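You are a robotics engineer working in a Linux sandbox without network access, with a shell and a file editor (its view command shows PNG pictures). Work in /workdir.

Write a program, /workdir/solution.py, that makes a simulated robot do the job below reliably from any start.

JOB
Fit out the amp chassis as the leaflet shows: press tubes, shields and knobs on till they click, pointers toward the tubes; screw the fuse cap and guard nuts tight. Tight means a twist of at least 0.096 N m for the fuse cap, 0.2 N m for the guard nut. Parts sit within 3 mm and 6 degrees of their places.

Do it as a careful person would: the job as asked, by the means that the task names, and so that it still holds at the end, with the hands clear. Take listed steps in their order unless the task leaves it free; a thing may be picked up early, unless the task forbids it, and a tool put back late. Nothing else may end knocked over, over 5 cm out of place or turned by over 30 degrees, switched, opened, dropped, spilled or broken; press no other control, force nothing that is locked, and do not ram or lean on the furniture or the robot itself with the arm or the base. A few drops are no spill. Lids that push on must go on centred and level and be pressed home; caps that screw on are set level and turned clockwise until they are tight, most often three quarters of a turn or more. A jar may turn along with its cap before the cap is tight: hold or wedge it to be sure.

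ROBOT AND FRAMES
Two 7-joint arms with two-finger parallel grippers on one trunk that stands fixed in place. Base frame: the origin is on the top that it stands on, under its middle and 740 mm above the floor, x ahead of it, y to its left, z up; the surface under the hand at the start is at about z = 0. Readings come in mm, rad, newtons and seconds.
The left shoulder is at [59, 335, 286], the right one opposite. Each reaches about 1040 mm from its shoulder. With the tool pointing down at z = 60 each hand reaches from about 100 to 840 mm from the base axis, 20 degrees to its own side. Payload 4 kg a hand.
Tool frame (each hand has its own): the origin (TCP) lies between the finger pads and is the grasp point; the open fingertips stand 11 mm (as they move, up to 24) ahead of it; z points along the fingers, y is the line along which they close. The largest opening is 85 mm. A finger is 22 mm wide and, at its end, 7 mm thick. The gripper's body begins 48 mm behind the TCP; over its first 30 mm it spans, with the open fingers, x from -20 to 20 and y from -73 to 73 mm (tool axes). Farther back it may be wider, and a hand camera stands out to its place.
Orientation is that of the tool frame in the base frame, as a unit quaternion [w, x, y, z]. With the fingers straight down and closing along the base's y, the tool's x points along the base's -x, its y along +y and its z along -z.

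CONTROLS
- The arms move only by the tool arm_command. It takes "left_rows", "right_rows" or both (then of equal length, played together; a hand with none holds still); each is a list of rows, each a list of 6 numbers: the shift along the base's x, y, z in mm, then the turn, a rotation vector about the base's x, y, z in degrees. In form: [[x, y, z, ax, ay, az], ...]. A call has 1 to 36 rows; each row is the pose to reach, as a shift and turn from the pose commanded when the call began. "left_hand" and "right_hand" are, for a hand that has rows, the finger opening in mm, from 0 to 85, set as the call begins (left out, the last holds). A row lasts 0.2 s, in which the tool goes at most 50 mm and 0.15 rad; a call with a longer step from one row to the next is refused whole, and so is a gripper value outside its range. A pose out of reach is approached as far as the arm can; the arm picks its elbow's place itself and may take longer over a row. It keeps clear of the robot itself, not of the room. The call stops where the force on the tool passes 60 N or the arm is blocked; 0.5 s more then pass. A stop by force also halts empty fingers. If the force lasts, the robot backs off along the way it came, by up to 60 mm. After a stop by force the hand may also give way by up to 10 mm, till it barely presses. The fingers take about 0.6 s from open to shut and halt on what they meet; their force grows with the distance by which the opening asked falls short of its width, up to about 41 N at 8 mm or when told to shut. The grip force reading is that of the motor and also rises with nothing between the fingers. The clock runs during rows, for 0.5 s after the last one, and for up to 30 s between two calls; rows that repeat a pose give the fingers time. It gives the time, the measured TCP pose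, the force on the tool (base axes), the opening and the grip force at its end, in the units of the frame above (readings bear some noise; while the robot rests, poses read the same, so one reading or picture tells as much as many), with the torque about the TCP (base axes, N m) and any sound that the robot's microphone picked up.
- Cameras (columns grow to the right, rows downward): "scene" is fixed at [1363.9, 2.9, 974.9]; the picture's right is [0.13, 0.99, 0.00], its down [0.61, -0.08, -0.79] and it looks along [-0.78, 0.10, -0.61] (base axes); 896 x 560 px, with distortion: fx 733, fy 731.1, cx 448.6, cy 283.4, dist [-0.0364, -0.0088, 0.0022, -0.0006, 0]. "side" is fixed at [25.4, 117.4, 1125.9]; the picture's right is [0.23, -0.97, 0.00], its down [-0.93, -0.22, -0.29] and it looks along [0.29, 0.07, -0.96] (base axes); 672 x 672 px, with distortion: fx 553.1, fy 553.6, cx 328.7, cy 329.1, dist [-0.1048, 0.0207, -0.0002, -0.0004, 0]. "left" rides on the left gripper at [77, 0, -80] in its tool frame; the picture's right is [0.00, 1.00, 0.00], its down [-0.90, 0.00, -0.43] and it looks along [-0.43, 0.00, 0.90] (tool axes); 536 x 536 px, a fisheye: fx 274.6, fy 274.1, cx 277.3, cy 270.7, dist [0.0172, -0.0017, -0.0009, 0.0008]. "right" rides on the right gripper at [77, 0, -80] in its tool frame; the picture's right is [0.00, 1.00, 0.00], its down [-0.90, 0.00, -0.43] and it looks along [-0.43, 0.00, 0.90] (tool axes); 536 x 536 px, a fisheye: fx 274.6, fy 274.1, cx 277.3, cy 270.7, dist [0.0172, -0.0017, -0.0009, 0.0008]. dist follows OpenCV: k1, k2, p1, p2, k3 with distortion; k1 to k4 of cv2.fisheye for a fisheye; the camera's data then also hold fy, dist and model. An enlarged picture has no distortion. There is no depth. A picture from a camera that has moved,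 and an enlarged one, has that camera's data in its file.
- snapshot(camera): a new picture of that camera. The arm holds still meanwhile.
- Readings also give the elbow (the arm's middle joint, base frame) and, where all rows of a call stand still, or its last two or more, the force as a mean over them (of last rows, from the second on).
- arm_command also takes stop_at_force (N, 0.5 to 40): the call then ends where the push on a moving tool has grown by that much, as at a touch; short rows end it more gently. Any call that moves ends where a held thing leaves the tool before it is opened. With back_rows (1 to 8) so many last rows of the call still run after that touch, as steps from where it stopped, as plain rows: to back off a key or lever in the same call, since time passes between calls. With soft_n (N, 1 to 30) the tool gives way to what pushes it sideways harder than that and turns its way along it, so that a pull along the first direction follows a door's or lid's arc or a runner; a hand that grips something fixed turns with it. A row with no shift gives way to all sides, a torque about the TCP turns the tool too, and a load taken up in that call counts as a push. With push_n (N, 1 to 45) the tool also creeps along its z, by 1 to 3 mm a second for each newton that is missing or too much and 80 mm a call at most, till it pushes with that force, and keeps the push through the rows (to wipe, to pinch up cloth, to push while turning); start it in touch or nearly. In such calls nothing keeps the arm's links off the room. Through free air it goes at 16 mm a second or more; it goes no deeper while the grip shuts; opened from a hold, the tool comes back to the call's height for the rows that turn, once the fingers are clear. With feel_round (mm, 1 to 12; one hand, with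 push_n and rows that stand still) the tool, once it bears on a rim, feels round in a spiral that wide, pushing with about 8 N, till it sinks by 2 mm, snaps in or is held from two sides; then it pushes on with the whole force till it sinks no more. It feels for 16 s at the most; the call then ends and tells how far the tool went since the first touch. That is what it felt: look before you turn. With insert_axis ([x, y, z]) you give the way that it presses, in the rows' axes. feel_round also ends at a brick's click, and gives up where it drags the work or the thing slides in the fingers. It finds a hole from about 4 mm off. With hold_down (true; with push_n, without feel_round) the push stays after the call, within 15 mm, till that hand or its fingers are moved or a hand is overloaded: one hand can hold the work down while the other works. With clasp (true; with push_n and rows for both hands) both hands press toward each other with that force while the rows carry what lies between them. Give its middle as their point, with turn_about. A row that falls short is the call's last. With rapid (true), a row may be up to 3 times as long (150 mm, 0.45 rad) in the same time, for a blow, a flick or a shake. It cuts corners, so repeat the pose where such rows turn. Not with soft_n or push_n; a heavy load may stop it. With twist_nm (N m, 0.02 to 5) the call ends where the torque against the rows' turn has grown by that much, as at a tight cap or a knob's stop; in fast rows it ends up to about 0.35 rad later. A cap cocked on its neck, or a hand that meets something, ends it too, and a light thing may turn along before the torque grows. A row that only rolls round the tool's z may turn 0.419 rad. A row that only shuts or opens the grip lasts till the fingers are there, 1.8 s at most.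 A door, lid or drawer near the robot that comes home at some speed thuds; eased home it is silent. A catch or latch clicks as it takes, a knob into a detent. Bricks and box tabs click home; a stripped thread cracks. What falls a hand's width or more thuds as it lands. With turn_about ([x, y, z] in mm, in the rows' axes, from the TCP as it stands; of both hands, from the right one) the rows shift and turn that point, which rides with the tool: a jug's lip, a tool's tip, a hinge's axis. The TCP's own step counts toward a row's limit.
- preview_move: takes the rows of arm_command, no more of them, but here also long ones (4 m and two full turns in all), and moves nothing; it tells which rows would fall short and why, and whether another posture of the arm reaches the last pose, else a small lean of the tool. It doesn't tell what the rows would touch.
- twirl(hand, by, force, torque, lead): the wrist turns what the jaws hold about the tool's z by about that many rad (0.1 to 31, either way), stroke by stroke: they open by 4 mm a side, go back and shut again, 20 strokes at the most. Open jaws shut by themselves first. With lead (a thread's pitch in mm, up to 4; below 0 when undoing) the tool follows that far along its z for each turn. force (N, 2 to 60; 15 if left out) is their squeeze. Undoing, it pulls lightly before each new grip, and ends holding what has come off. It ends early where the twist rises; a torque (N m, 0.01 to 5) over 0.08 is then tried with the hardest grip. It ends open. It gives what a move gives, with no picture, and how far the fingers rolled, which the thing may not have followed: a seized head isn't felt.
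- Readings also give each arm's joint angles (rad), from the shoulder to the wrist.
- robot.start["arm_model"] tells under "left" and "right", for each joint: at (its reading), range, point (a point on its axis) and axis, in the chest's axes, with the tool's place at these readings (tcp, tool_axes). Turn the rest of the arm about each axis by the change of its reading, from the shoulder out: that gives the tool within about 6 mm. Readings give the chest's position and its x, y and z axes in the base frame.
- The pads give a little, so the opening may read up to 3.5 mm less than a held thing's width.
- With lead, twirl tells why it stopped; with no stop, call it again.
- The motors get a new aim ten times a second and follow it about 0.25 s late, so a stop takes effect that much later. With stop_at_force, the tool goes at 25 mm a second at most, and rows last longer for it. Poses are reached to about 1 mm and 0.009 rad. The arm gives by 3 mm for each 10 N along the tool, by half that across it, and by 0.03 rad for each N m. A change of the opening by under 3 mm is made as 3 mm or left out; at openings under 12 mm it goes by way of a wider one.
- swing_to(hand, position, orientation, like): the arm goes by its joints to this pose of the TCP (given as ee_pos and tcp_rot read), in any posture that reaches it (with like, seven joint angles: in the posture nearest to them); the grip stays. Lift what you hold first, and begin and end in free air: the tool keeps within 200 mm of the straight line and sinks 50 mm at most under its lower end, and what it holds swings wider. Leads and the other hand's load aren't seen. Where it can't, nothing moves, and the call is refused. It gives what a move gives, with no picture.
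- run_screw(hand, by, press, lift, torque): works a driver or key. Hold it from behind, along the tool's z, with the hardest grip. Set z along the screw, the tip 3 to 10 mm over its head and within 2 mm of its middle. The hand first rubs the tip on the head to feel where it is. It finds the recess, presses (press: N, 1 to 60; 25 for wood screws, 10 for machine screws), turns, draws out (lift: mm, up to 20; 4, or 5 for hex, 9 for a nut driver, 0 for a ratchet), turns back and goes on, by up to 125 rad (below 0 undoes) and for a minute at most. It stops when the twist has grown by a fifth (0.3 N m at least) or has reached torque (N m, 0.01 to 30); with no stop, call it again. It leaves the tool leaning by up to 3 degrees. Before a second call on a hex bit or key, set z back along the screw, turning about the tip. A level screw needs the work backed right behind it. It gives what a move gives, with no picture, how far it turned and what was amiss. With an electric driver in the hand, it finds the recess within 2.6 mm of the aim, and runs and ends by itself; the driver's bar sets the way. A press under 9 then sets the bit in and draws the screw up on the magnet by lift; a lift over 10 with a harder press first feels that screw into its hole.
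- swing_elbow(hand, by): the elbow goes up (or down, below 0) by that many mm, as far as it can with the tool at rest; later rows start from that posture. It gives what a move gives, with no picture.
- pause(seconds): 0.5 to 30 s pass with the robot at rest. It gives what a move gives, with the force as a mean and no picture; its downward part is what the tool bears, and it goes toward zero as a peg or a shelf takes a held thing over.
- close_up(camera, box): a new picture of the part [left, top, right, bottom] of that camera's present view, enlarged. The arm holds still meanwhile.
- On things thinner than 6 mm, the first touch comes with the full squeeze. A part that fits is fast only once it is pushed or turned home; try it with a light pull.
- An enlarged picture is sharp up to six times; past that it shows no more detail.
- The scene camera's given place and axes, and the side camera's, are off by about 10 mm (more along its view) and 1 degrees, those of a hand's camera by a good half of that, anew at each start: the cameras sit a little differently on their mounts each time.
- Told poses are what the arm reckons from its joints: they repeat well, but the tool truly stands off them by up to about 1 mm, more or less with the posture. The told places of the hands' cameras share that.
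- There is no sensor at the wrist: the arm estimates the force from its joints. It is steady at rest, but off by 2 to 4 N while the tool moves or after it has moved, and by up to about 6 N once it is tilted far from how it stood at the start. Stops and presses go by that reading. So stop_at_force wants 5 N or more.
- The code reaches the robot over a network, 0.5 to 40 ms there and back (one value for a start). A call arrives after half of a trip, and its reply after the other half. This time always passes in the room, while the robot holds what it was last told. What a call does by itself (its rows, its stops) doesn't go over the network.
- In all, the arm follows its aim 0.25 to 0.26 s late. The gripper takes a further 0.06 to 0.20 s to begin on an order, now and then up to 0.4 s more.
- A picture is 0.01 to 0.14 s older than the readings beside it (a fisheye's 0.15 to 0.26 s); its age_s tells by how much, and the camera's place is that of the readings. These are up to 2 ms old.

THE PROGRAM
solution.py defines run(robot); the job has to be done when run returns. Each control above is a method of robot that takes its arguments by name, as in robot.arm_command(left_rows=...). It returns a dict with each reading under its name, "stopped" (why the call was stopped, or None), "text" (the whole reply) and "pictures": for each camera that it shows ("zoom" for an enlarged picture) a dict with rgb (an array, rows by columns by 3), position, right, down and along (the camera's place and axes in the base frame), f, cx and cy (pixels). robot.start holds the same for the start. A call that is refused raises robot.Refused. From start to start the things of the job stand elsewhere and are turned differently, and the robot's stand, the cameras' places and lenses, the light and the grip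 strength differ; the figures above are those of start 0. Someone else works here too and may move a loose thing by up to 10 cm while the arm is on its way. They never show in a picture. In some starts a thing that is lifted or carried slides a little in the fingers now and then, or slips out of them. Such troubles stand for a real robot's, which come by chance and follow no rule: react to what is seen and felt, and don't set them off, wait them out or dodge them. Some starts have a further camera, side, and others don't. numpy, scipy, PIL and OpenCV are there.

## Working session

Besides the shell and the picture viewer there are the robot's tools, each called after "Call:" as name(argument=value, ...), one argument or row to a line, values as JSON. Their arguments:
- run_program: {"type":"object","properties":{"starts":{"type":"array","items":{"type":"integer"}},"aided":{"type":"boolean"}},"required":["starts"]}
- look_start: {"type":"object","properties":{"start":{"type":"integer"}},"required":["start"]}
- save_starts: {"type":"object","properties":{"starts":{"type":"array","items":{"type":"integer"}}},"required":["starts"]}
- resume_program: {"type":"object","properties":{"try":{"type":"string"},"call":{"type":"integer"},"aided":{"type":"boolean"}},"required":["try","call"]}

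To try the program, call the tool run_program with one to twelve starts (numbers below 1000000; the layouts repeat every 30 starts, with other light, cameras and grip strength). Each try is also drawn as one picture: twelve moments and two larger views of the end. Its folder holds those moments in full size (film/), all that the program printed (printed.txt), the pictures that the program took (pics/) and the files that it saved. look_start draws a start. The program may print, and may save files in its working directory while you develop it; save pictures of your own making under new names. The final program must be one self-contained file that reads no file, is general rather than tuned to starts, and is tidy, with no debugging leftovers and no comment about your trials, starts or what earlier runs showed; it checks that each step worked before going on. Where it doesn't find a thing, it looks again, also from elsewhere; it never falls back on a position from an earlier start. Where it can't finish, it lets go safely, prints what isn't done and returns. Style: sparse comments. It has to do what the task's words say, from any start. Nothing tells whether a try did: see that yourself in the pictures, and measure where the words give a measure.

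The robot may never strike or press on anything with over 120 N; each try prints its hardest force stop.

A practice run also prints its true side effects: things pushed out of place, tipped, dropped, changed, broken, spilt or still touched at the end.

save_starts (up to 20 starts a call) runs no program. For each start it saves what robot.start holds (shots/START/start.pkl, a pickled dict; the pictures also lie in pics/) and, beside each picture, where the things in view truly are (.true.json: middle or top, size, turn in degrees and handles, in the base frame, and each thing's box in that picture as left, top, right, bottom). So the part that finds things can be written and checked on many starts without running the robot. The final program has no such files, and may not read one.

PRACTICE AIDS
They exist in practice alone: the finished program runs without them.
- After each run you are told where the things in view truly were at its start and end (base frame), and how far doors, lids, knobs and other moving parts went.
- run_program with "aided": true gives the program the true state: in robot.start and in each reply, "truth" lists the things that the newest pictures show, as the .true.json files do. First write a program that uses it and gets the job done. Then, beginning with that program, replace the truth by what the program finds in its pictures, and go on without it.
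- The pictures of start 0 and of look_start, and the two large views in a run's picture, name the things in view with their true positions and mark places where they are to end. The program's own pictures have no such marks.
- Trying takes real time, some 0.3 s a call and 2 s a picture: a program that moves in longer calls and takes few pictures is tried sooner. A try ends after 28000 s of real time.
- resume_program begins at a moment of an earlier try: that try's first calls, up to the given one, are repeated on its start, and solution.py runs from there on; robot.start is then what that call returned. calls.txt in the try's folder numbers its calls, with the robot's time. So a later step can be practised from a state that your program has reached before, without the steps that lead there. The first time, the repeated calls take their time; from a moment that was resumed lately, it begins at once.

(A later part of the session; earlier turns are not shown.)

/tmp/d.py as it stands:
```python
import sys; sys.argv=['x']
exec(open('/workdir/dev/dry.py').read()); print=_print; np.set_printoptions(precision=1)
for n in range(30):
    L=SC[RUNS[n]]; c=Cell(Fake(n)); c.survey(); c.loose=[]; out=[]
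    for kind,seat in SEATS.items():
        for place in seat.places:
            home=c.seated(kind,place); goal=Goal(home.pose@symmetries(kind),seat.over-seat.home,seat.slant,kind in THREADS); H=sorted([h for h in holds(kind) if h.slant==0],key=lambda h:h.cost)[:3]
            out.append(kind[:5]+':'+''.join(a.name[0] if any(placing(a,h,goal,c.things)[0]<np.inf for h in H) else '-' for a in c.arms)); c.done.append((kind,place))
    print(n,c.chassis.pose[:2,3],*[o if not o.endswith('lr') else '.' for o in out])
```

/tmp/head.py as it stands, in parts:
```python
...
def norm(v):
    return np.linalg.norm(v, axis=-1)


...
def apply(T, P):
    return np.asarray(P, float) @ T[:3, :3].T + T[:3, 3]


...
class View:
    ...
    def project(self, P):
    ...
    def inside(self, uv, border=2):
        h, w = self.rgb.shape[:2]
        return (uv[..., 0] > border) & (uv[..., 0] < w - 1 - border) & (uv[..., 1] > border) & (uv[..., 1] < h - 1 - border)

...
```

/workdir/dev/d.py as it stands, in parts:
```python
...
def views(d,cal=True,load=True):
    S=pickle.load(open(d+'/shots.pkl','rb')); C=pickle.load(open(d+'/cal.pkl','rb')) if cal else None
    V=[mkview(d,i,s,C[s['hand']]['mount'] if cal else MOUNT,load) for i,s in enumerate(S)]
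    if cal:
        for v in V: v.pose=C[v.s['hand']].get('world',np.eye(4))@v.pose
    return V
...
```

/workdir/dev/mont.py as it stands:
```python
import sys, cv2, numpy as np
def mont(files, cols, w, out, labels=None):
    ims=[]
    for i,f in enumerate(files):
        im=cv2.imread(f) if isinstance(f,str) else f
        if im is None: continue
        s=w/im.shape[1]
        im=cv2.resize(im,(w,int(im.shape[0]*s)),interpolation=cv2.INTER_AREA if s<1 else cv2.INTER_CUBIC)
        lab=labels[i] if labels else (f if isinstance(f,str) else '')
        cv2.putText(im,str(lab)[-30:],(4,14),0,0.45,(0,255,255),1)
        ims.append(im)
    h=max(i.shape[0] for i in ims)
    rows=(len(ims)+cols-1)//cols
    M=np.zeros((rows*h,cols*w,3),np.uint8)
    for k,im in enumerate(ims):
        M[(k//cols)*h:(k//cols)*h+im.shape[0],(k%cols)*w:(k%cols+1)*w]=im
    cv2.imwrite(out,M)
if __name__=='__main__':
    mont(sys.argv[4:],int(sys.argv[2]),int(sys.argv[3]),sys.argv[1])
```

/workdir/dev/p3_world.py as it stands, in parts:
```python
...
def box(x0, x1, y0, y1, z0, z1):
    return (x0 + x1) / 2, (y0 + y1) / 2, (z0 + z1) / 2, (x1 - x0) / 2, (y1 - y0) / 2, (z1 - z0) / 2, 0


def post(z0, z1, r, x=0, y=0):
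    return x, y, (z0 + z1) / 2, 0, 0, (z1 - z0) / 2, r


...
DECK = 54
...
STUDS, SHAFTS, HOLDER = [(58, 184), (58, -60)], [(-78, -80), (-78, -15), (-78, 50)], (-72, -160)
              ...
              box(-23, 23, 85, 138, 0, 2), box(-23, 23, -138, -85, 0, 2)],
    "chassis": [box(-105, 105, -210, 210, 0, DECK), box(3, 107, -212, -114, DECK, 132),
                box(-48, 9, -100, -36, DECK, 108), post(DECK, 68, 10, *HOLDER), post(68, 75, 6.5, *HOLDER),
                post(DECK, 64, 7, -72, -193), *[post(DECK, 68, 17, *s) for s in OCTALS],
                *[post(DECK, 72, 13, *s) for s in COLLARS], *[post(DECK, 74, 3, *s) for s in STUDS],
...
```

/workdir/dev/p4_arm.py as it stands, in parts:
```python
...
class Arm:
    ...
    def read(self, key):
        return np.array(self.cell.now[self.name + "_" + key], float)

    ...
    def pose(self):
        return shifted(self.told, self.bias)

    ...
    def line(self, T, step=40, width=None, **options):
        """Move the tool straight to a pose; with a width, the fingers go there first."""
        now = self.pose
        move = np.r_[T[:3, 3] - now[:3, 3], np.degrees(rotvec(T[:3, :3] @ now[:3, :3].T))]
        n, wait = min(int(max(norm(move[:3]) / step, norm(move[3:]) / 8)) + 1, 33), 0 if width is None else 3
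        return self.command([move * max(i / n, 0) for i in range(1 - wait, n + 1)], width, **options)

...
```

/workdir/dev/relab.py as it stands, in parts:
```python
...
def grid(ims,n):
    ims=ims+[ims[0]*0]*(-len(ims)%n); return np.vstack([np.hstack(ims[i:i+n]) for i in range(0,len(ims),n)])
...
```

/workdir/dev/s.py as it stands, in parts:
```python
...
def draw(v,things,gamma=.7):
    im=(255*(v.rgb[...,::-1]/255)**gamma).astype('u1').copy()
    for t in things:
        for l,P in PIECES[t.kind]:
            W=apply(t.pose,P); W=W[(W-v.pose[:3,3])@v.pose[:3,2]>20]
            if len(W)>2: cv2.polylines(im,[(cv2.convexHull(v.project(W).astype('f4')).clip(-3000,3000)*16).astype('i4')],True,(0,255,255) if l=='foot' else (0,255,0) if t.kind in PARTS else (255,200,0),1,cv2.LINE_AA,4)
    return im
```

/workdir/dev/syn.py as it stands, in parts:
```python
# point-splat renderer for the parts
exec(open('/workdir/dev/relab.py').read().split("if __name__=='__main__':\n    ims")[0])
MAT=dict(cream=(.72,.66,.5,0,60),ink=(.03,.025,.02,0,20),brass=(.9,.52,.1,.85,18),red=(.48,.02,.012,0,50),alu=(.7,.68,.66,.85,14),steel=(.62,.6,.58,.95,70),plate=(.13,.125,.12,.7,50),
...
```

```bash
cd /workdir && cat dev/meas.py dev/s.py dev/relab.py; ls runs | head -60; cat dev/e12.py
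```

```text
exec(open('/workdir/dev/p1_core.py').read()); exec(open('/workdir/dev/p2_cam.py').read())
import pickle,sys
sys.path.insert(0,'/workdir/dev')
from mont import mont
np.set_printoptions(precision=2,suppress=True,linewidth=150)
M0=frame((77,0,-80),np.column_stack([[0,1,0],unit(vec(-.9026,0,-.4305)),unit(vec(-.4305,0,.9026))]))
def ortho(v,o,ex,ey,xr,yr,s,grid=10,gamma=1.0,lab=2):
    """image with columns along ex, rows along ey"""
    a=np.arange(xr[0],xr[1],1/s); b=np.arange(yr[0],yr[1],1/s)
    P=np.array(o,float)+a[None,:,None]*np.array(ex,float)+b[:,None,None]*np.array(ey,float)
    uv=v.project(P); im=pixels(v.rgb,uv)*v.inside(uv,0)[...,None]
    im=(255*(im/255.)**gamma).astype(np.uint8)[...,::-1].copy()
    if grid:
        ov=im.copy()
        for g in range(int(np.ceil(xr[0]/grid))*grid,int(xr[1]),grid):
            x=int(round((g-xr[0])*s)); cv2.line(ov,(x,0),(x,len(b)),(255,255,0) if g%(5*grid)==0 else (0,255,0),1)
            if g%(lab*grid)==0: cv2.putText(im,str(g),(x+1,len(b)-3),0,.38,(255,255,255),1)
        for g in range(int(np.ceil(yr[0]/grid))*grid,int(yr[1]),grid):
            y=int(round((g-yr[0])*s)); cv2.line(ov,(0,y),(len(a),y),(255,255,0) if g%(5*grid)==0 else (0,255,0),1)
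            if g%(lab*grid)==0: cv2.putText(im,str(g),(1,y-2),0,.38,(255,255,255),1)
        im=cv2.addWeighted(im,.8,ov,.2,0)
    return im
# dev: runtime sight on stored pictures
exec(open('/workdir/dev/mos.py').read().split("if __name__=='__main__':\n    n=")[0])
OldView=View; exec(open('/workdir/dev/p5_sight.py').read()); NetView=View; View=OldView
def use(net):
    global weights
    P=pickle.load(open(net,'rb')); W=[(P[2*i].reshape(k*k,-1,n),P[2*i+1]) for i,(_,k,n) in enumerate(NETWORK)]; weights=lambda:W
def netview(v,depth=None):
    if depth is None: a=v.pose[:3,:3]@vec(0,np.sin(AIM),np.cos(AIM)); depth=(v.pose[2,3]-(60 if v.s['tag']=='chassis' else 20))/max(-a[2],.5)
    n=NetView(v.rgb,v.f,v.c+.5,v.tool,inv(v.tool)@v.pose,depth,v.s['w']); n.v=v; n.i=v.i; return n
def draw(v,things,gamma=.7):
    im=(255*(v.rgb[...,::-1]/255)**gamma).astype('u1').copy()
    for t in things:
        for l,P in PIECES[t.kind]:
            W=apply(t.pose,P); W=W[(W-v.pose[:3,3])@v.pose[:3,2]>20]
            if len(W)>2: cv2.polylines(im,[(cv2.convexHull(v.project(W).astype('f4')).clip(-3000,3000)*16).astype('i4')],True,(0,255,255) if l=='foot' else (0,255,0) if t.kind in PARTS else (255,200,0),1,cv2.LINE_AA,4)
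    return im
# orientation of tilted parts from picture gradients
exec(open('/workdir/dev/s.py').read()); SC=pickle.load(open('/workdir/dev/scenes_old.pkl','rb'))
def grad(v):
    if not hasattr(v,'g'):
        v.rgb=cv2.imread(v.path)[...,::-1].copy(); g=cv2.GaussianBlur(np.log(v.rgb.astype('f4')+12),(0,0),1.2); v.g=[cv2.Sobel(g,-1,1,0)/8,cv2.Sobel(g,-1,0,1)/8]
    return v.g
def escore(k,T,G):
    out=[]
    for v in G:
        g=grad(v); pcs=[P for l,P in PIECES[k][:1]]
        up=(v.pose[:3,3]-T[:3,3])@T[:3,2]
        if k=='guard nut': pcs+=[lathe((13,12.5)),lathe((13,3))] if up>13 else [PIECES[k][1][1]]
        if k=='fuse cap' and up>23: pcs+=[lathe((23,12))]
        if k=='knob': pcs+=[PIECES[k][1][1]]
        s=0
        for P in pcs:
            h=cv2.convexHull(v.project(apply(T,P)).astype('f4'))[:,0]; e=np.roll(h,-1,0)-h; L=norm(e); c=np.cumsum(L); t=np.linspace(0,c[-1],60,endpoint=False); i=np.searchsorted(c,t,'right').clip(0,len(h)-1)
            at=h[i]+e[i]*(1-(c[i]-t)/L[i])[:,None]; n=unit(e[i])[:,::-1]*(1,-1); q=at.astype('f4')[None]
            a=np.dstack([cv2.remap(g[j],q,None,cv2.INTER_LINEAR) for j in (0,1)])[0]
            s+=np.sqrt(norm(a[:,:3]*n[:,:1]+a[:,3:]*n[:,1:])).mean()*c[-1]*norm(T[:3,3]-v.pose[:3,3])/v.f
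        out.append(s)
    return np.mean(out)
def tile(v,things,c,h,n=150):
    grad(v); uv=v.project(c); z=n/2/(h*v.f/((c-v.pose[:3,3])@v.pose[:3,2])); M=np.array([[z,0,n/2-z*uv[0]],[0,z,n/2-z*uv[1]]]); im=cv2.warpAffine(draw(v,[]),M,(n,n),flags=cv2.INTER_CUBIC)
    for k,T in things:
        for l,P in PIECES[k]: cv2.polylines(im,[(cv2.convexHull((v.project(apply(T,P))*z+M[:,2]).astype('f4'))*16).astype('i4')],True,(0,255,255) if l=='foot' else (255,0,255) if l=='top' else (0,255,0),1,cv2.LINE_AA,4)
    return im
def pose_of(t,az):
    k=t['kind']; a=direction(az,t['tilt']); T=axis_frame(t['c'],a)
    if k=='knob':
        m=direction(t['yaw']+90,90); x=unit(np.cross(a,m)); x*=np.sign(x@direction(t['yaw'],90)); T=tool_frame(t['c'],a,-x)
    return T@frame((-3*(k=='knob'),0,-LEN[k]/2))
def grid(ims,n):
    ims=ims+[ims[0]*0]*(-len(ims)%n); return np.vstack([np.hstack(ims[i:i+n]) for i in range(0,len(ims),n)])
if __name__=='__main__':
    ims=[]; AZ={}
    for n,d in enumerate(RUNS):
        V=views(d,load=False)
        for j,t in enumerate(SC[d]):
            if t['pose'] is None:
                G=good(V,t,5); azs=np.arange(0,360,4); sc=[escore(t['kind'],pose_of(t,a),G) for a in azs]; az=azs[np.argmax(sc)]; AZ[n,j]=az
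                im=np.hstack([tile(v,[(t['kind'],pose_of(t,az))],t['c'],LEN[t['kind']]/2+14) for v in G[:2]]); cv2.putText(im,f"{n},{j} t{t['tilt']:.0f} az{az} y{t['yaw']:.0f}",(2,12),0,.42,(255,255,255),1); ims.append(im)
    pickle.dump(AZ,open('/workdir/dev/az.pkl','wb')); cv2.imwrite('/workdir/view/a.png',grid(ims,5)); print(len(ims))
003_start0
004_start0
005_start0
005_start30
005_start60
006_start0
007_start0
007_start25
008_start0
008_start30
008_start60
009_start0
009_start30
009_start60
010_start0
010_start30
010_start60
011_start100
011_start101
011_start90
011_start91
011_start92
011_start93
011_start94
011_start95
011_start96
011_start97
011_start98
011_start99
012_start102
012_start103
012_start104
012_start105
012_start106
012_start107
012_start108
012_start109
012_start110
012_start124
013_start111
013_start112
013_start113
013_start114
013_start115
013_start116
013_start117
013_start118
013_start119
013_start131
014_start0
014_start30
014_start60
def run(robot):
    b=Exp(robot); h='right'; ch=vec(324.5,70)
    which=which_of(robot,(0,30,60))
    def carry(name,src,zg,w,dst,zs,yaw,yaw2,hi=230):
        b.log('=====',name)
        b.to(h,(*src,hi),yaw,w=w); b.to(h,(*src,zg),yaw,hold=1); b.go(h,w=0,hold=4); b.st(h,'grip'); b.to(h,(*src,hi),yaw)
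        b.to(h,(*dst,hi),yaw2); b.to(h,(*dst,zs),yaw2,hold=1); b.st(h,'above')
        b.rel(h,(0,0,-40),step=2,stop_at_force=6); b.st(h,'touch')
    def yaw(name,dst): return [t['yaw'] for t in b.now['truth'] if t['name']==name and norm(vec(*t['centre'][:2])-dst)<40]
    def curve(name,dst,n,step,w=0):
        b.go(h,w=w,hold=4); o=[]
        for i in range(n):
            b.call('arm_command',right_rows=[[0,0,0,0,0,-step]]); o.append(f"{wrap(yaw_of(b.tool(h))-180):.0f}:{yaw(name,dst)[0]:.0f}:{b.now['right_ft_torque'][2]:.2f}"+''.join(l for l in b.now['text'].split('\n') if 'heard' in l))
        b.log('curve',*o)
    b.swing(h,frame((330,-250,260),turn(UP,-90)@DOWN))
    if which==0:
        carry('guard',(334,-336),130,70,ch+(59,62),130+45+26,-1,-91+1,280); b.go(h,w=70,hold=3); b.rel(h,(0,0,110)); dst=ch+(58.5,184)
        b.to(h,(*dst,280),-90,w=35)
        for y in (-90,-105,-120,-130,-140):
            b.to(h,(*dst,280),y); b.to(h,(*dst,190),y); b.rel(h,(0,0,-70),step=4,stop_at_force=6)
            if not b.now['stopped']: b.rel(h,(0,0,-50),step=2,stop_at_force=6)
            b.st(h,'probe'); b.rel(h,(0,0,100))
        return
    name,src,zg,dst,zs,tq=('fuse cap',(381,-233),38,ch+(-71,-160),116,.07) if which==1 else ('guard nut',(494,-211),33,ch+(59,184),105,.07)
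    if which==1:
        carry('fuse',(395,-205),54,25,ch+(-71,-160),54+66+6,-90,-90); b.go(h,w=25,hold=3); b.rel(h,(0,0,70))
    carry(name,src,zg,40,dst,zs,-90,-45 if which==1 else -90,260)
    for i in range(6):
        r=b.call('twirl',hand=h,by=15,force=12,torque=tq,lead=1); b.st(h,'twirl'); b.log(yaw(name,dst))
        if 'rose' in r['text']: break
    p=b.tool(h)[:3,3]+b.bias[h]; p[2]=(103 if which==1 else 85)
    b.to(h,p,-70); curve(name,dst,14,1.5); b.go(h,w=35,hold=3)
    for t in (.12,.2,.3,.5,.8):
        b.to(h,p,-70); b.go(h,w=0,hold=4); b.call('arm_command',right_rows=[[0,0,0,0,0,-1.5*i] for i in range(1,25)],twist_nm=t); b.st(h,f'twist{t}'); b.log(yaw(name,dst)); b.go(h,w=35,hold=3)
    for t in (.2,.35,.6,1.2):
        b.to(h,p,-70); b.call('twirl',hand=h,by=1,force=30,torque=t,lead=1); b.st(h,f'twirl{t}'); b.log(yaw(name,dst))
    b.rel(h,(0,0,70))
```

```bash
cd /workdir && cat dev/mos.py && cat > /tmp/e.py <<'EOF'
exec(open('/workdir/dev/relab.py').read().split("if __name__=='__main__'")[0].replace('scenes_old','scenes'))
ims=[]
for n in (3,7,12):
    d=RUNS[n]; V=views(d); ch=[t for t in SC[d] if t['kind']=='chassis'][0]['pose']
    c=apply(ch,(10,-90,90))
    V=sorted([v for v in V if v.inside(v.project(c),120)],key=lambda v:norm(v.pose[:3,3]-c))[:3]
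    for v in V:
        im=draw(v,[],.6)
        for s in SOLIDS['chassis'][1:3]:
            C=np.array(list(itertools.product(*[(s[i]-s[3+i],s[i]+s[3+i]) for i in range(3)]))); uv=v.project(apply(ch,C))
            for a in range(8):
                for b in (1,2,4):
                    if a&b: cv2.line(im,(uv[a]*16).astype(int),(uv[a-b]*16).astype(int),(0,255,0),1,cv2.LINE_AA,4)
        ims.append(im)
cv2.imwrite('/workdir/view/a.png',grid(ims,3))
EOF
python3 /tmp/e.py
```

```text
exec(open('/workdir/dev/lab0.py').read().split("if __name__")[0])
def hand_mask(v):
    B=hand_balls(round(min(v.s['w'],85))); P=apply(v.tool,B[:,:3]); z=(P-v.pose[:3,3])@v.pose[:3,2]; k=(z>25)&(B[:,0]<40); m=np.ones((536,536),'u1')
    for (x,y),r in zip(v.project(P[k]),(B[k,3]+5)*v.f/z[k]+6):
        if abs(x)<2000 and abs(y)<2000: cv2.circle(m,(int(x),int(y)),int(r),0,-1)
    return np.minimum.accumulate(m,0)
def mosaic(V,T,xr,yr,s=1,maxang=40):
    a=np.arange(xr[0],xr[1],1/s); b=np.arange(yr[0],yr[1],1/s); P=T[:3,3]+a[None,:,None]*T[:3,0]+b[:,None,None]*T[:3,1]
    acc=np.zeros(P.shape,'f4'); W=np.zeros(P.shape[:2],'f4')+1e-12
    for v in V:
        uv=v.project(P); r=P-v.pose[:3,3]; w=v.inside(uv,2)*(r@v.pose[:3,2]>30)*pixels(hand_mask(v),uv)*np.exp(-(angle(r,-T[:3,2])/14)**2*.5)*(v.f/norm(r))**3
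        acc+=pixels(v.rgb,uv)*w[...,None]; W+=w
    return (255*(acc/W[...,None]/255)**.7).astype('u1')[...,::-1].copy()
if __name__=='__main__':
    n=int(sys.argv[1]); d=RUNS[n]; V=views(d); CH=pickle.load(open(d+'/cal.pkl','rb'))['CH']; print(CH[:2,3],yaw_of(CH))
    T=frame((0,0,8),np.array([[0,1,0],[1,0,0],[0,0,1.]])); yr=(0,740); xr=(CH[1,3]-700,CH[1,3]+700)
    cv2.imwrite('/workdir/view/a.png',gridded(mosaic(V,T,xr,yr,1.3),xr,yr,1.3,20,5))
```

View /workdir/view/a.png

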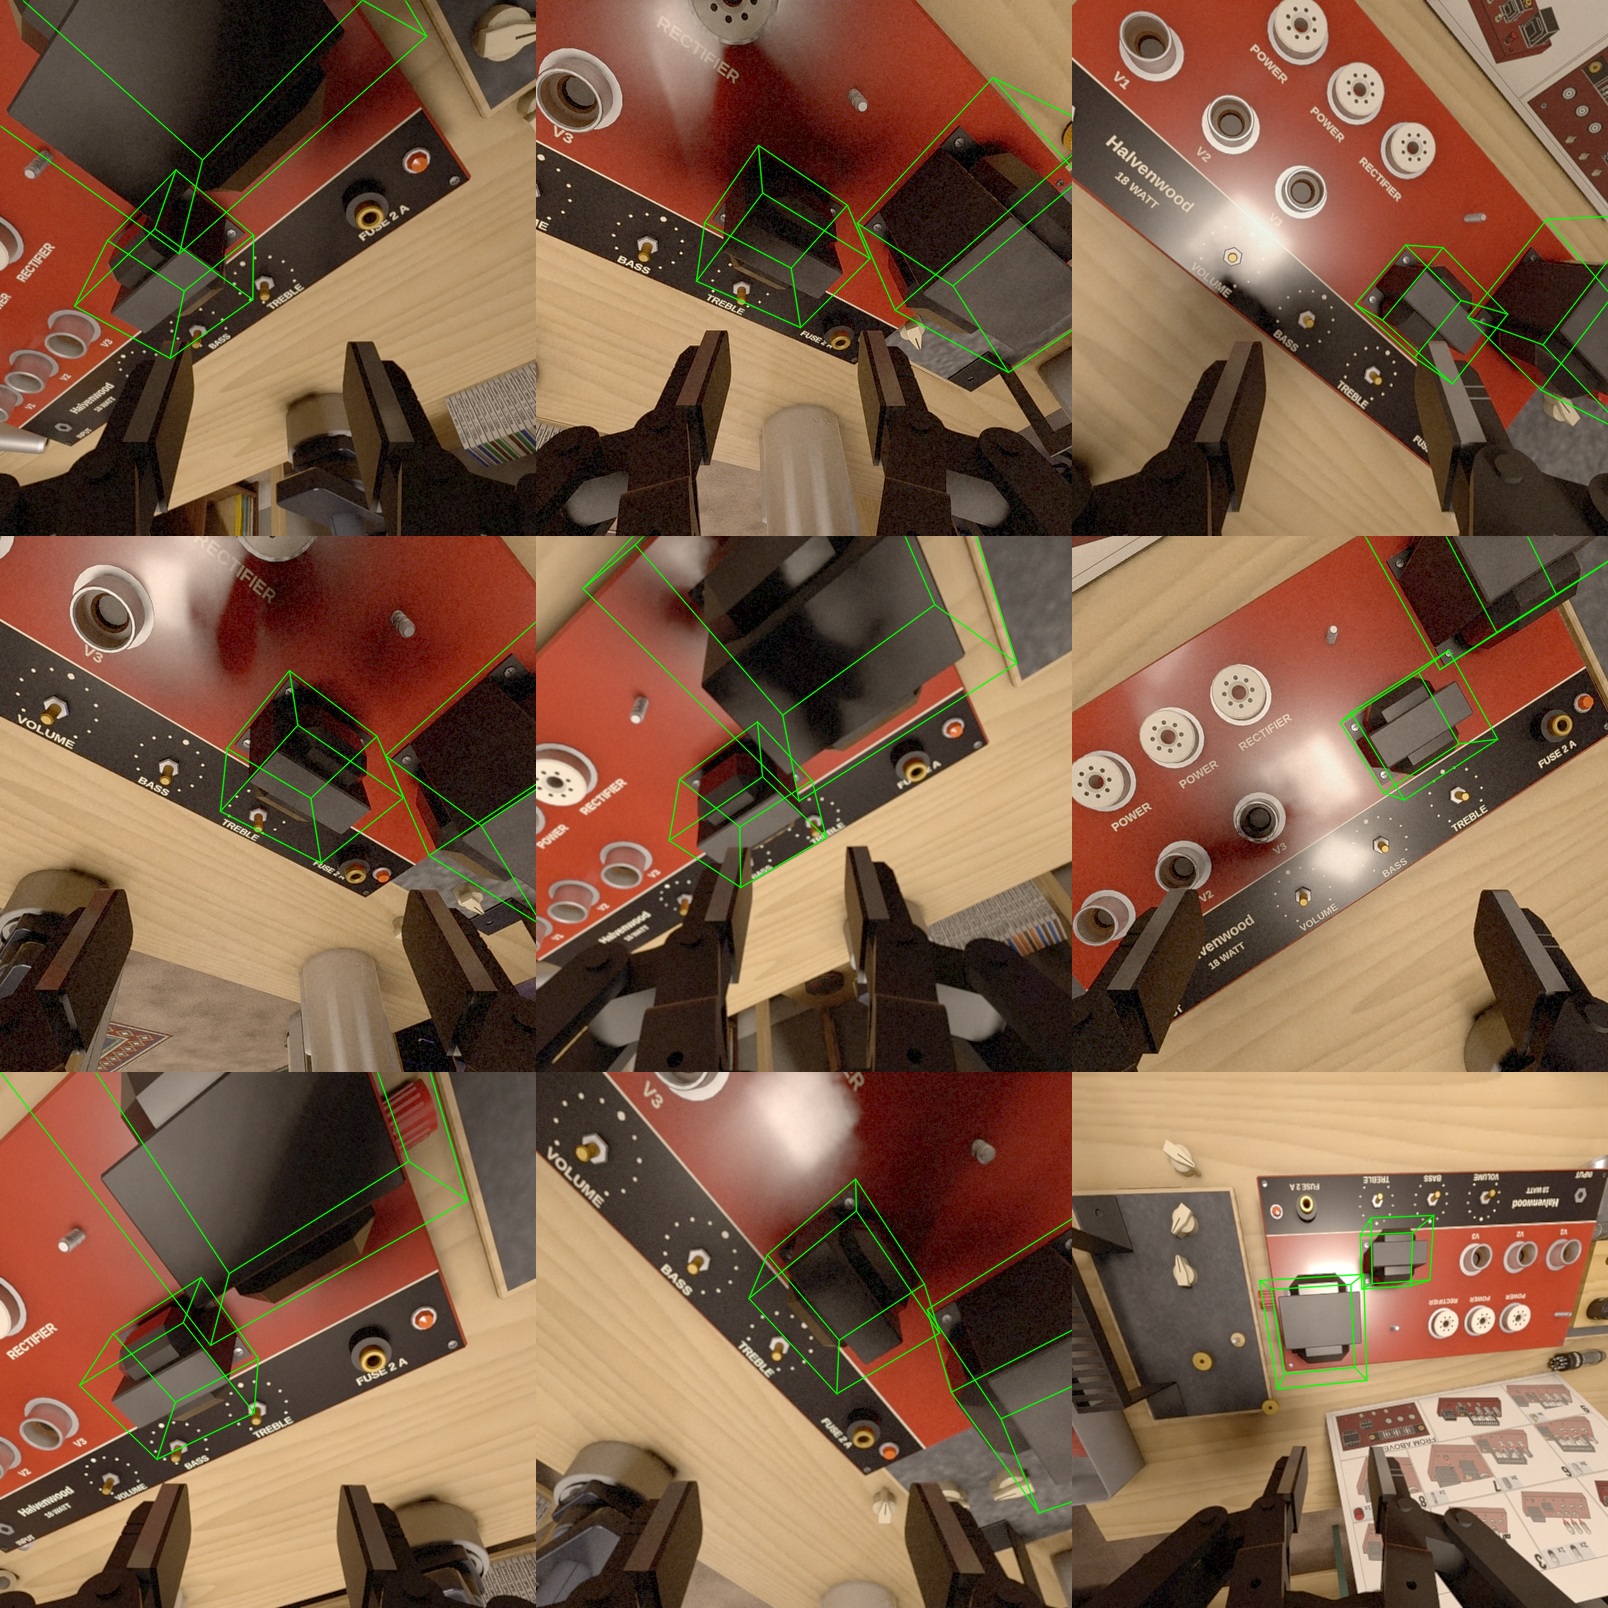

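```bash
cd /workdir && cat > /tmp/e.py <<'EOF'
exec(open('/workdir/dev/relab.py').read().split("if __name__=='__main__'")[0].replace('scenes_old','scenes'))
ims=[]
S=[box(-30,-9,-97,-39,54,104),box(-44,5,-86,-50,54,94),box(23,87,-208,-118,54,130),box(5,105,-192,-134,54,118)]
for n in (7,12,15,20):
    d=RUNS[n]; V=views(d); ch=[t for t in SC[d] if t['kind']=='chassis'][0]['pose']
    c=apply(ch,(-19,-68,85))
    V=sorted([v for v in V if v.inside(v.project(c),70)],key=lambda v:norm(v.pose[:3,3]-c))[:6]
    for v in V:
        N=320; uv=v.project(c); z=N/2/(60*v.f/((c-v.pose[:3,3])@v.pose[:3,2])); M=np.array([[z,0,N/2-z*uv[0]],[0,z,N/2-z*uv[1]]]); im=cv2.warpAffine(draw(v,[],.45),M,(N,N),flags=cv2.INTER_CUBIC)
        for s in S:
            C=np.array(list(itertools.product(*[(s[i]-s[3+i],s[i]+s[3+i]) for i in range(3)]))); uv=v.project(apply(ch,C))*z+M[:,2]
            for a,b in ((1,3),(3,7),(7,5),(5,1)): cv2.line(im,(uv[a]*16).astype(int),(uv[b]*16).astype(int),(0,255,0),1,cv2.LINE_AA,4)
        ims.append(im)
cv2.imwrite('/workdir/view/a.png',grid(ims,6))
EOF
python3 /tmp/e.py
```

```text
(no output)
```

View /workdir/view/a.png

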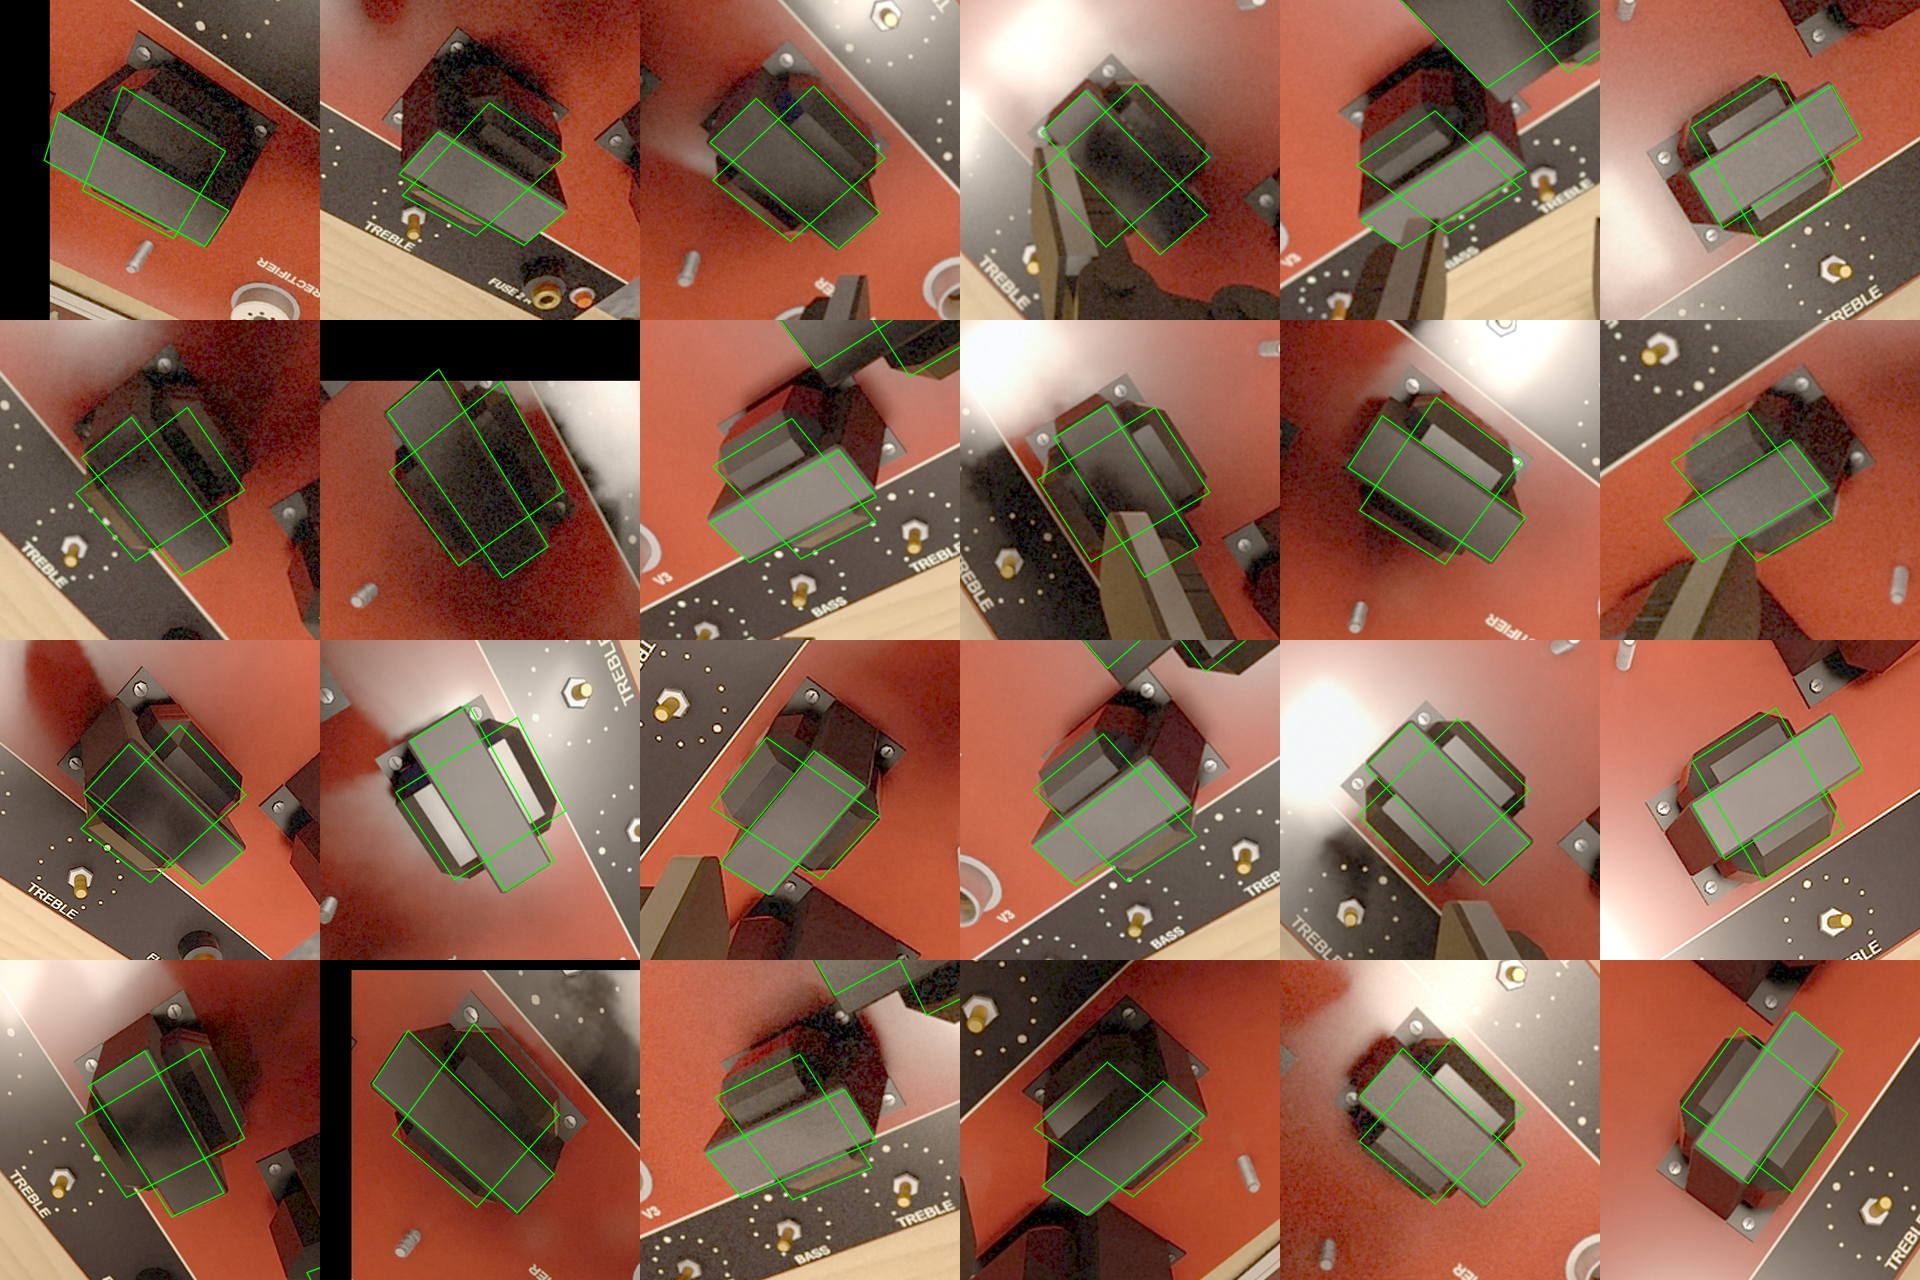

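```bash
cd /workdir && sed -i 's/c=apply(ch,(-19,-68,85))/c=apply(ch,(55,-163,105))/; s/60\*v.f/90*v.f/; s/(7,12,15,20)/(7,12,15)/' /tmp/e.py && python3 /tmp/e.py
```

```text
(no output)
```

View /workdir/view/a.png

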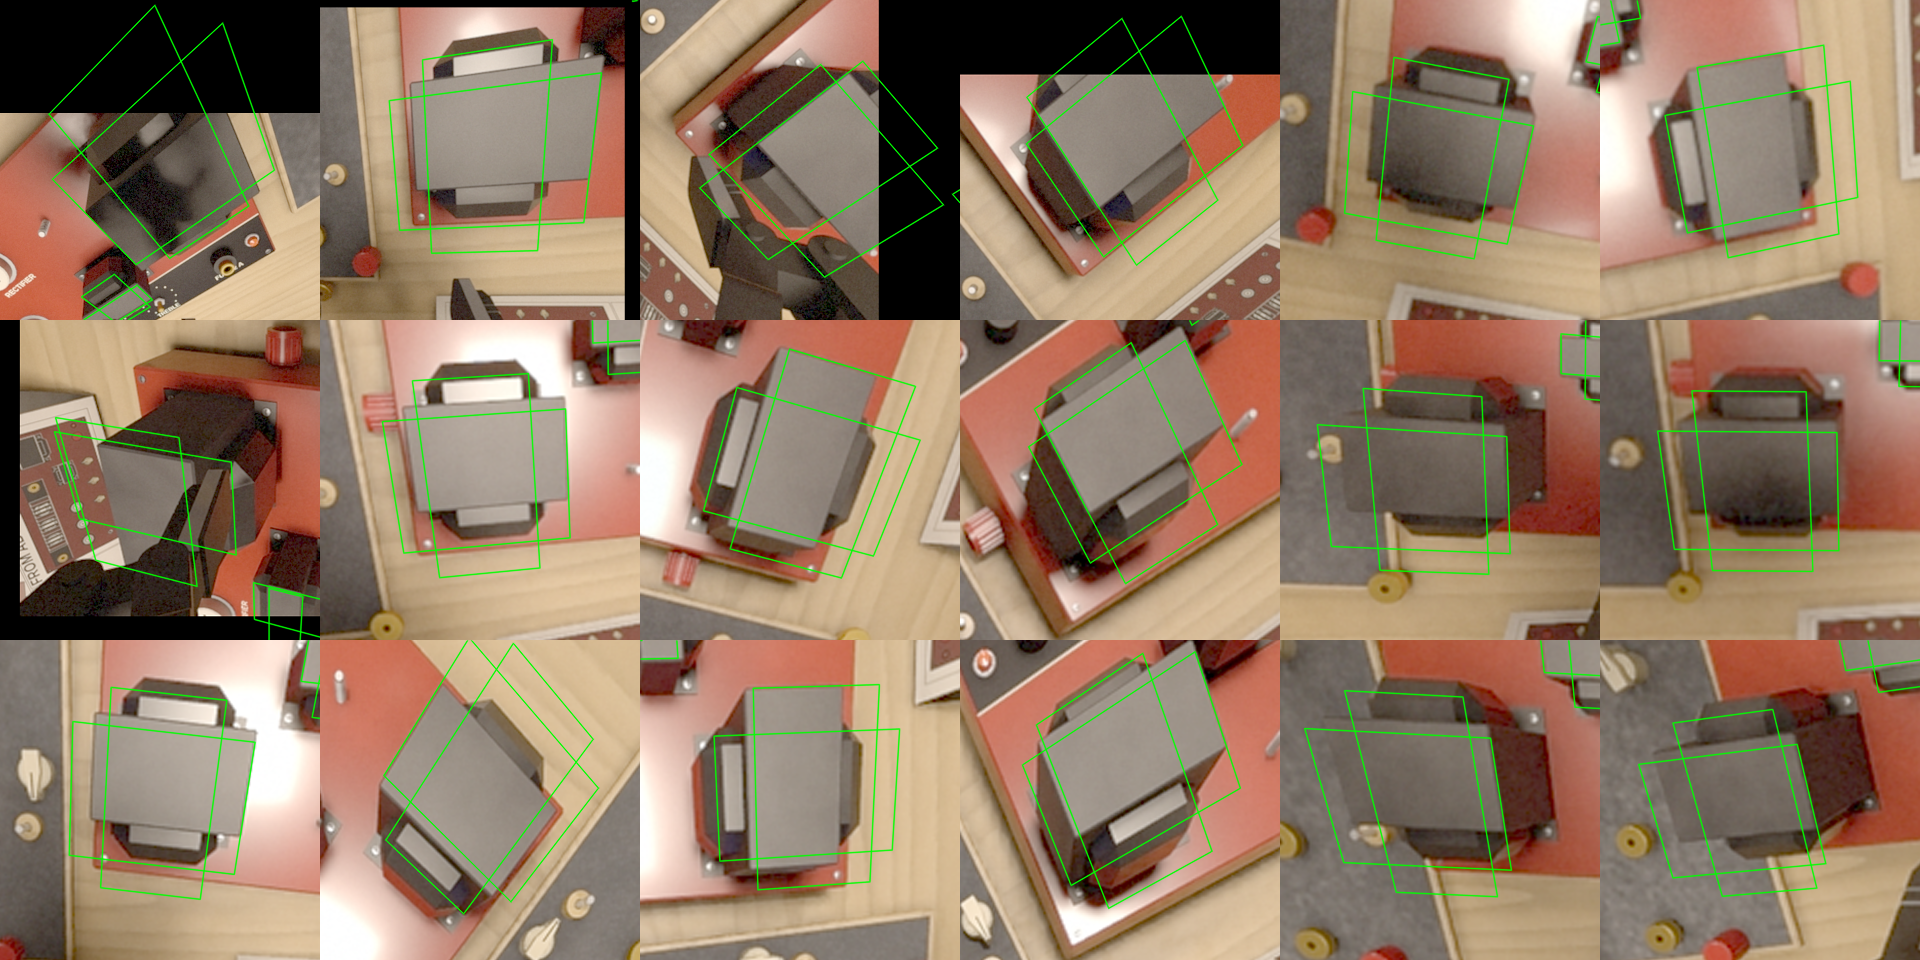

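```bash
cd /workdir && sed -i 's/box(23,87,-208,-118,54,130),box(5,105,-192,-134,54,118)/box(19,72,-197,-117,54,128),box(-2,93,-185,-129,54,116)/' /tmp/e.py && python3 /tmp/e.py
```

```text
(no output)
```

View /workdir/view/a.png

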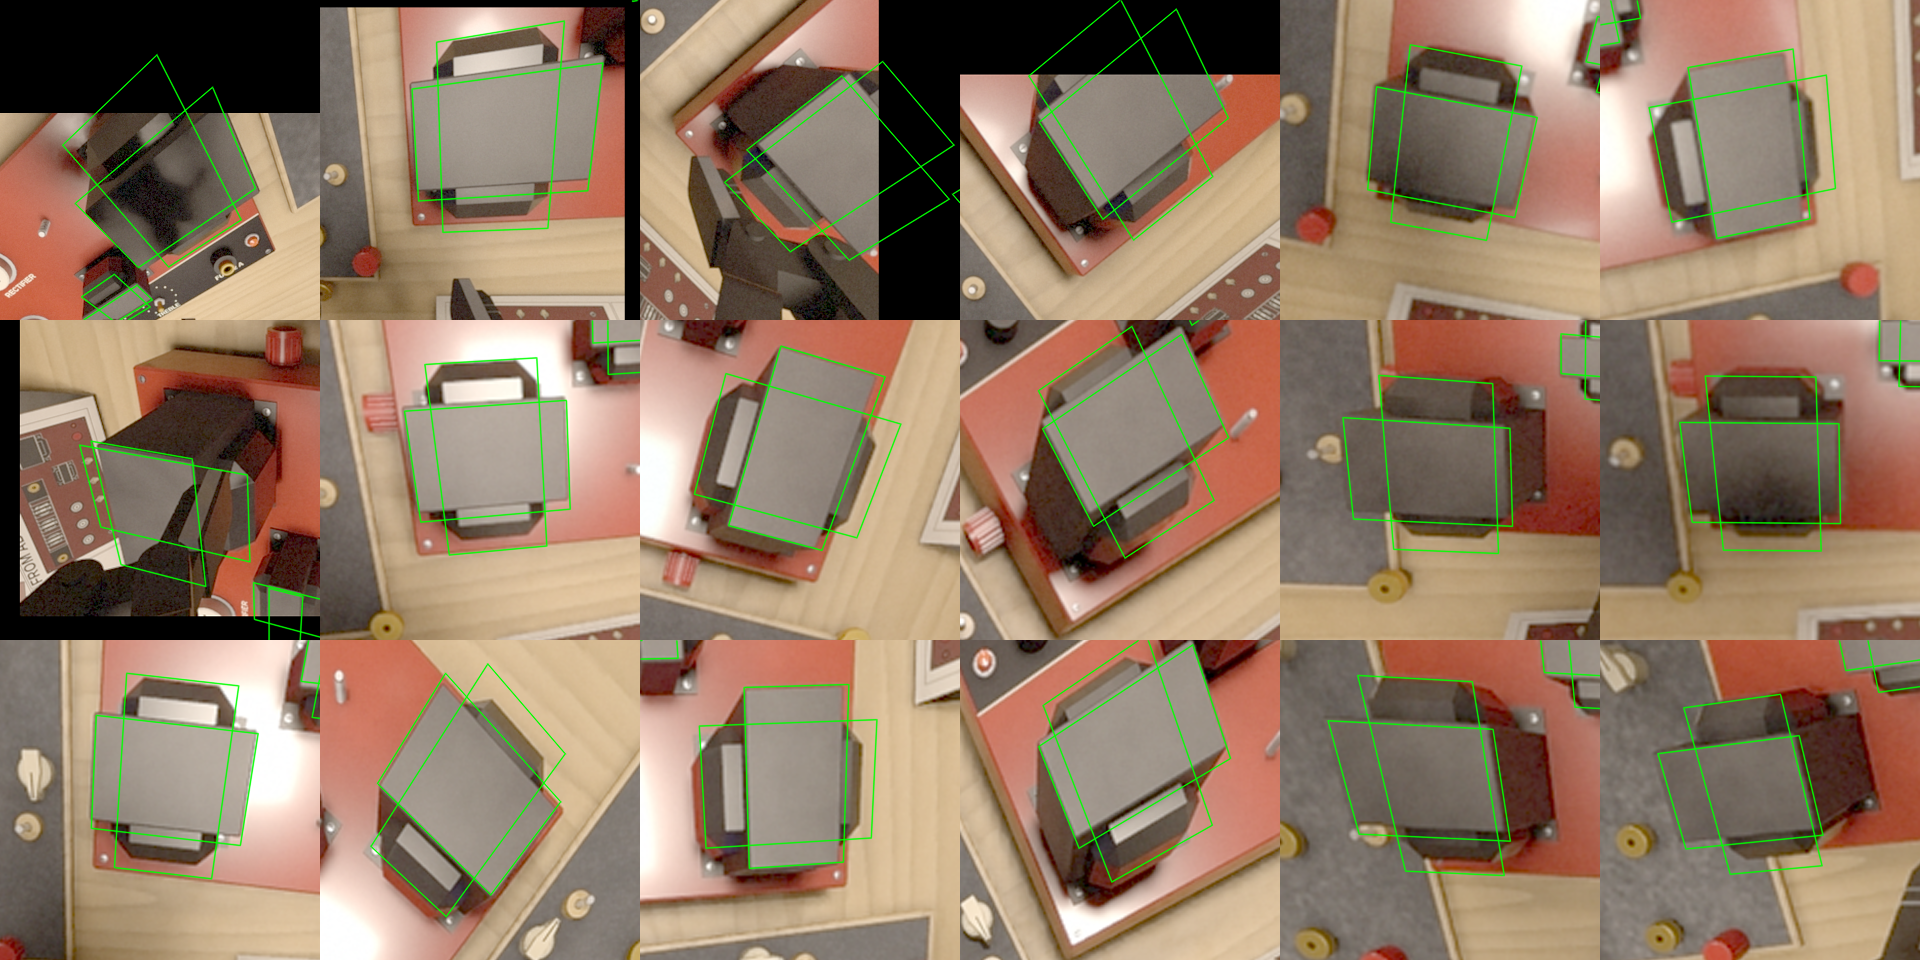

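```bash
cd /workdir && python3 - <<'EOF'
import re
p='dev/p3_world.py'; s=open(p).read()
s=s.replace('''    "chassis": [box(-105, 105, -210, 210, 0, DECK), box(3, 107, -212, -114, DECK, 132),
                box(-48, 9, -100, -36, DECK, 108), post(DECK, 68, 10, *HOLDER), post(68, 75, 6.5, *HOLDER),
''','''    "chassis": [box(-105, 105, -210, 210, 0, DECK), box(18, 71, -198, -116, DECK, 129), box(-2, 91, -185, -129, DECK, 116),
                box(-30, -9, -97, -39, DECK, 105), box(-44, 5, -88, -48, DECK, 96),
                post(DECK, 68, 10, *HOLDER), post(68, 75, 6.5, *HOLDER),
''')
open(p,'w').write(s)
EOF
sed -i 's/,key=lambda h:h.cost)\[:3\]/,key=lambda h:h.cost)[:9]/' /tmp/d.py; time python3 /tmp/d.py
```

```text
0 [325.   70.2] . . . . . . . . . . . . . . . . .
1 [325.1 -79.9] . . . . . . . . . . . . fuse:l- fuse :l- . . .
2 [274.8  69.9] . . . . . . . . pream:-r . . shiel:-r . . . . .
3 [321.  -36.2] . . . . . . . . . . . . . . . . .
4 [ 325.  -180.1] . . . . . . . . . . . . fuse:l- fuse :l- knob:l- knob:l- .
5 [329.2  13.1] . . . . . . . . . . . . . . . . .
6 [325.  -79.9] . . . . . . . . . . . . fuse:l- fuse :l- . . .
7 [331.2  26.9] . . . . . . . . . . . . . . . . .
8 [325.1  19.8] . . . . . . . . . . . . . . . . .
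9 [ 324.8 -179.9] . . . . . . . . . . . . fuse:l- fuse :l- knob:l- knob:l- .
10 [325.2 -80. ] . . . . . . . . . . . . fuse:l- fuse :l- . . .
11 [339.6 -87.9] . . . . . . . . . . . . fuse:l- fuse :l- . . .
12 [334.8 117.9] . . . . guard:l- . . . . . . . . . . . .
13 [278.9 -31.1] . . . . . . . . . . . . fuse:l- fuse :l- . . .
14 [343.8 -71. ] . . . . . . . . . . . . fuse:l- fuse :l- . . .
15 [270.9  14.1] . . . . . . . . . . . . fuse:l- fuse :l- . . .
16 [324.8 120.1] . . . . guard:l- . . . . . . . . . . . .
17 [346.1 -79.8] . . . . . . . . . . . . fuse:l- fuse :l- . . .
18 [274.8  70.1] . . . . . . . . pream:-r . . shiel:-r . . . . .
19 [274.8 -30.1] . . . . . . . . . . . . fuse:l- fuse :l- . . .
20 [ 339.9 -170.9] . . . . . . . . . . . . fuse:l- fuse :l- knob:l- . .
21 [324.9 -30.1] . . . . . . . . . . . . . . . . .
22 [ 333.1 -191.7] . . . . . . . . . . . . fuse:-- fuse :-- knob:l- knob:l- .
23 [336.   16.1] . . . . . . . . . . . . . . . . .
24 [252.9 154.2] . . . . guard:l- . pream:-r pream:-r pream:-r shiel:-r shiel:-r shiel:-r . . . knob:-r knob:-r
25 [325.1  69.6] . . . . . . . . . . . . . . . . .
26 [324.8  19.9] . . . . . . . . . . . . . . . . .
27 [332.1 -93. ] . . . . guard:l- . . . . . . . . . . . .
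28 [331.6 -67. ] . . . . . . . . . . . . fuse:l- fuse :l- . . .
29 [325.1 -80.1] . . . . . . . . . . . . fuse:l- fuse :l- . . .
real	2m55.543s
user	1m56.623s
sys	0m0.607s
```

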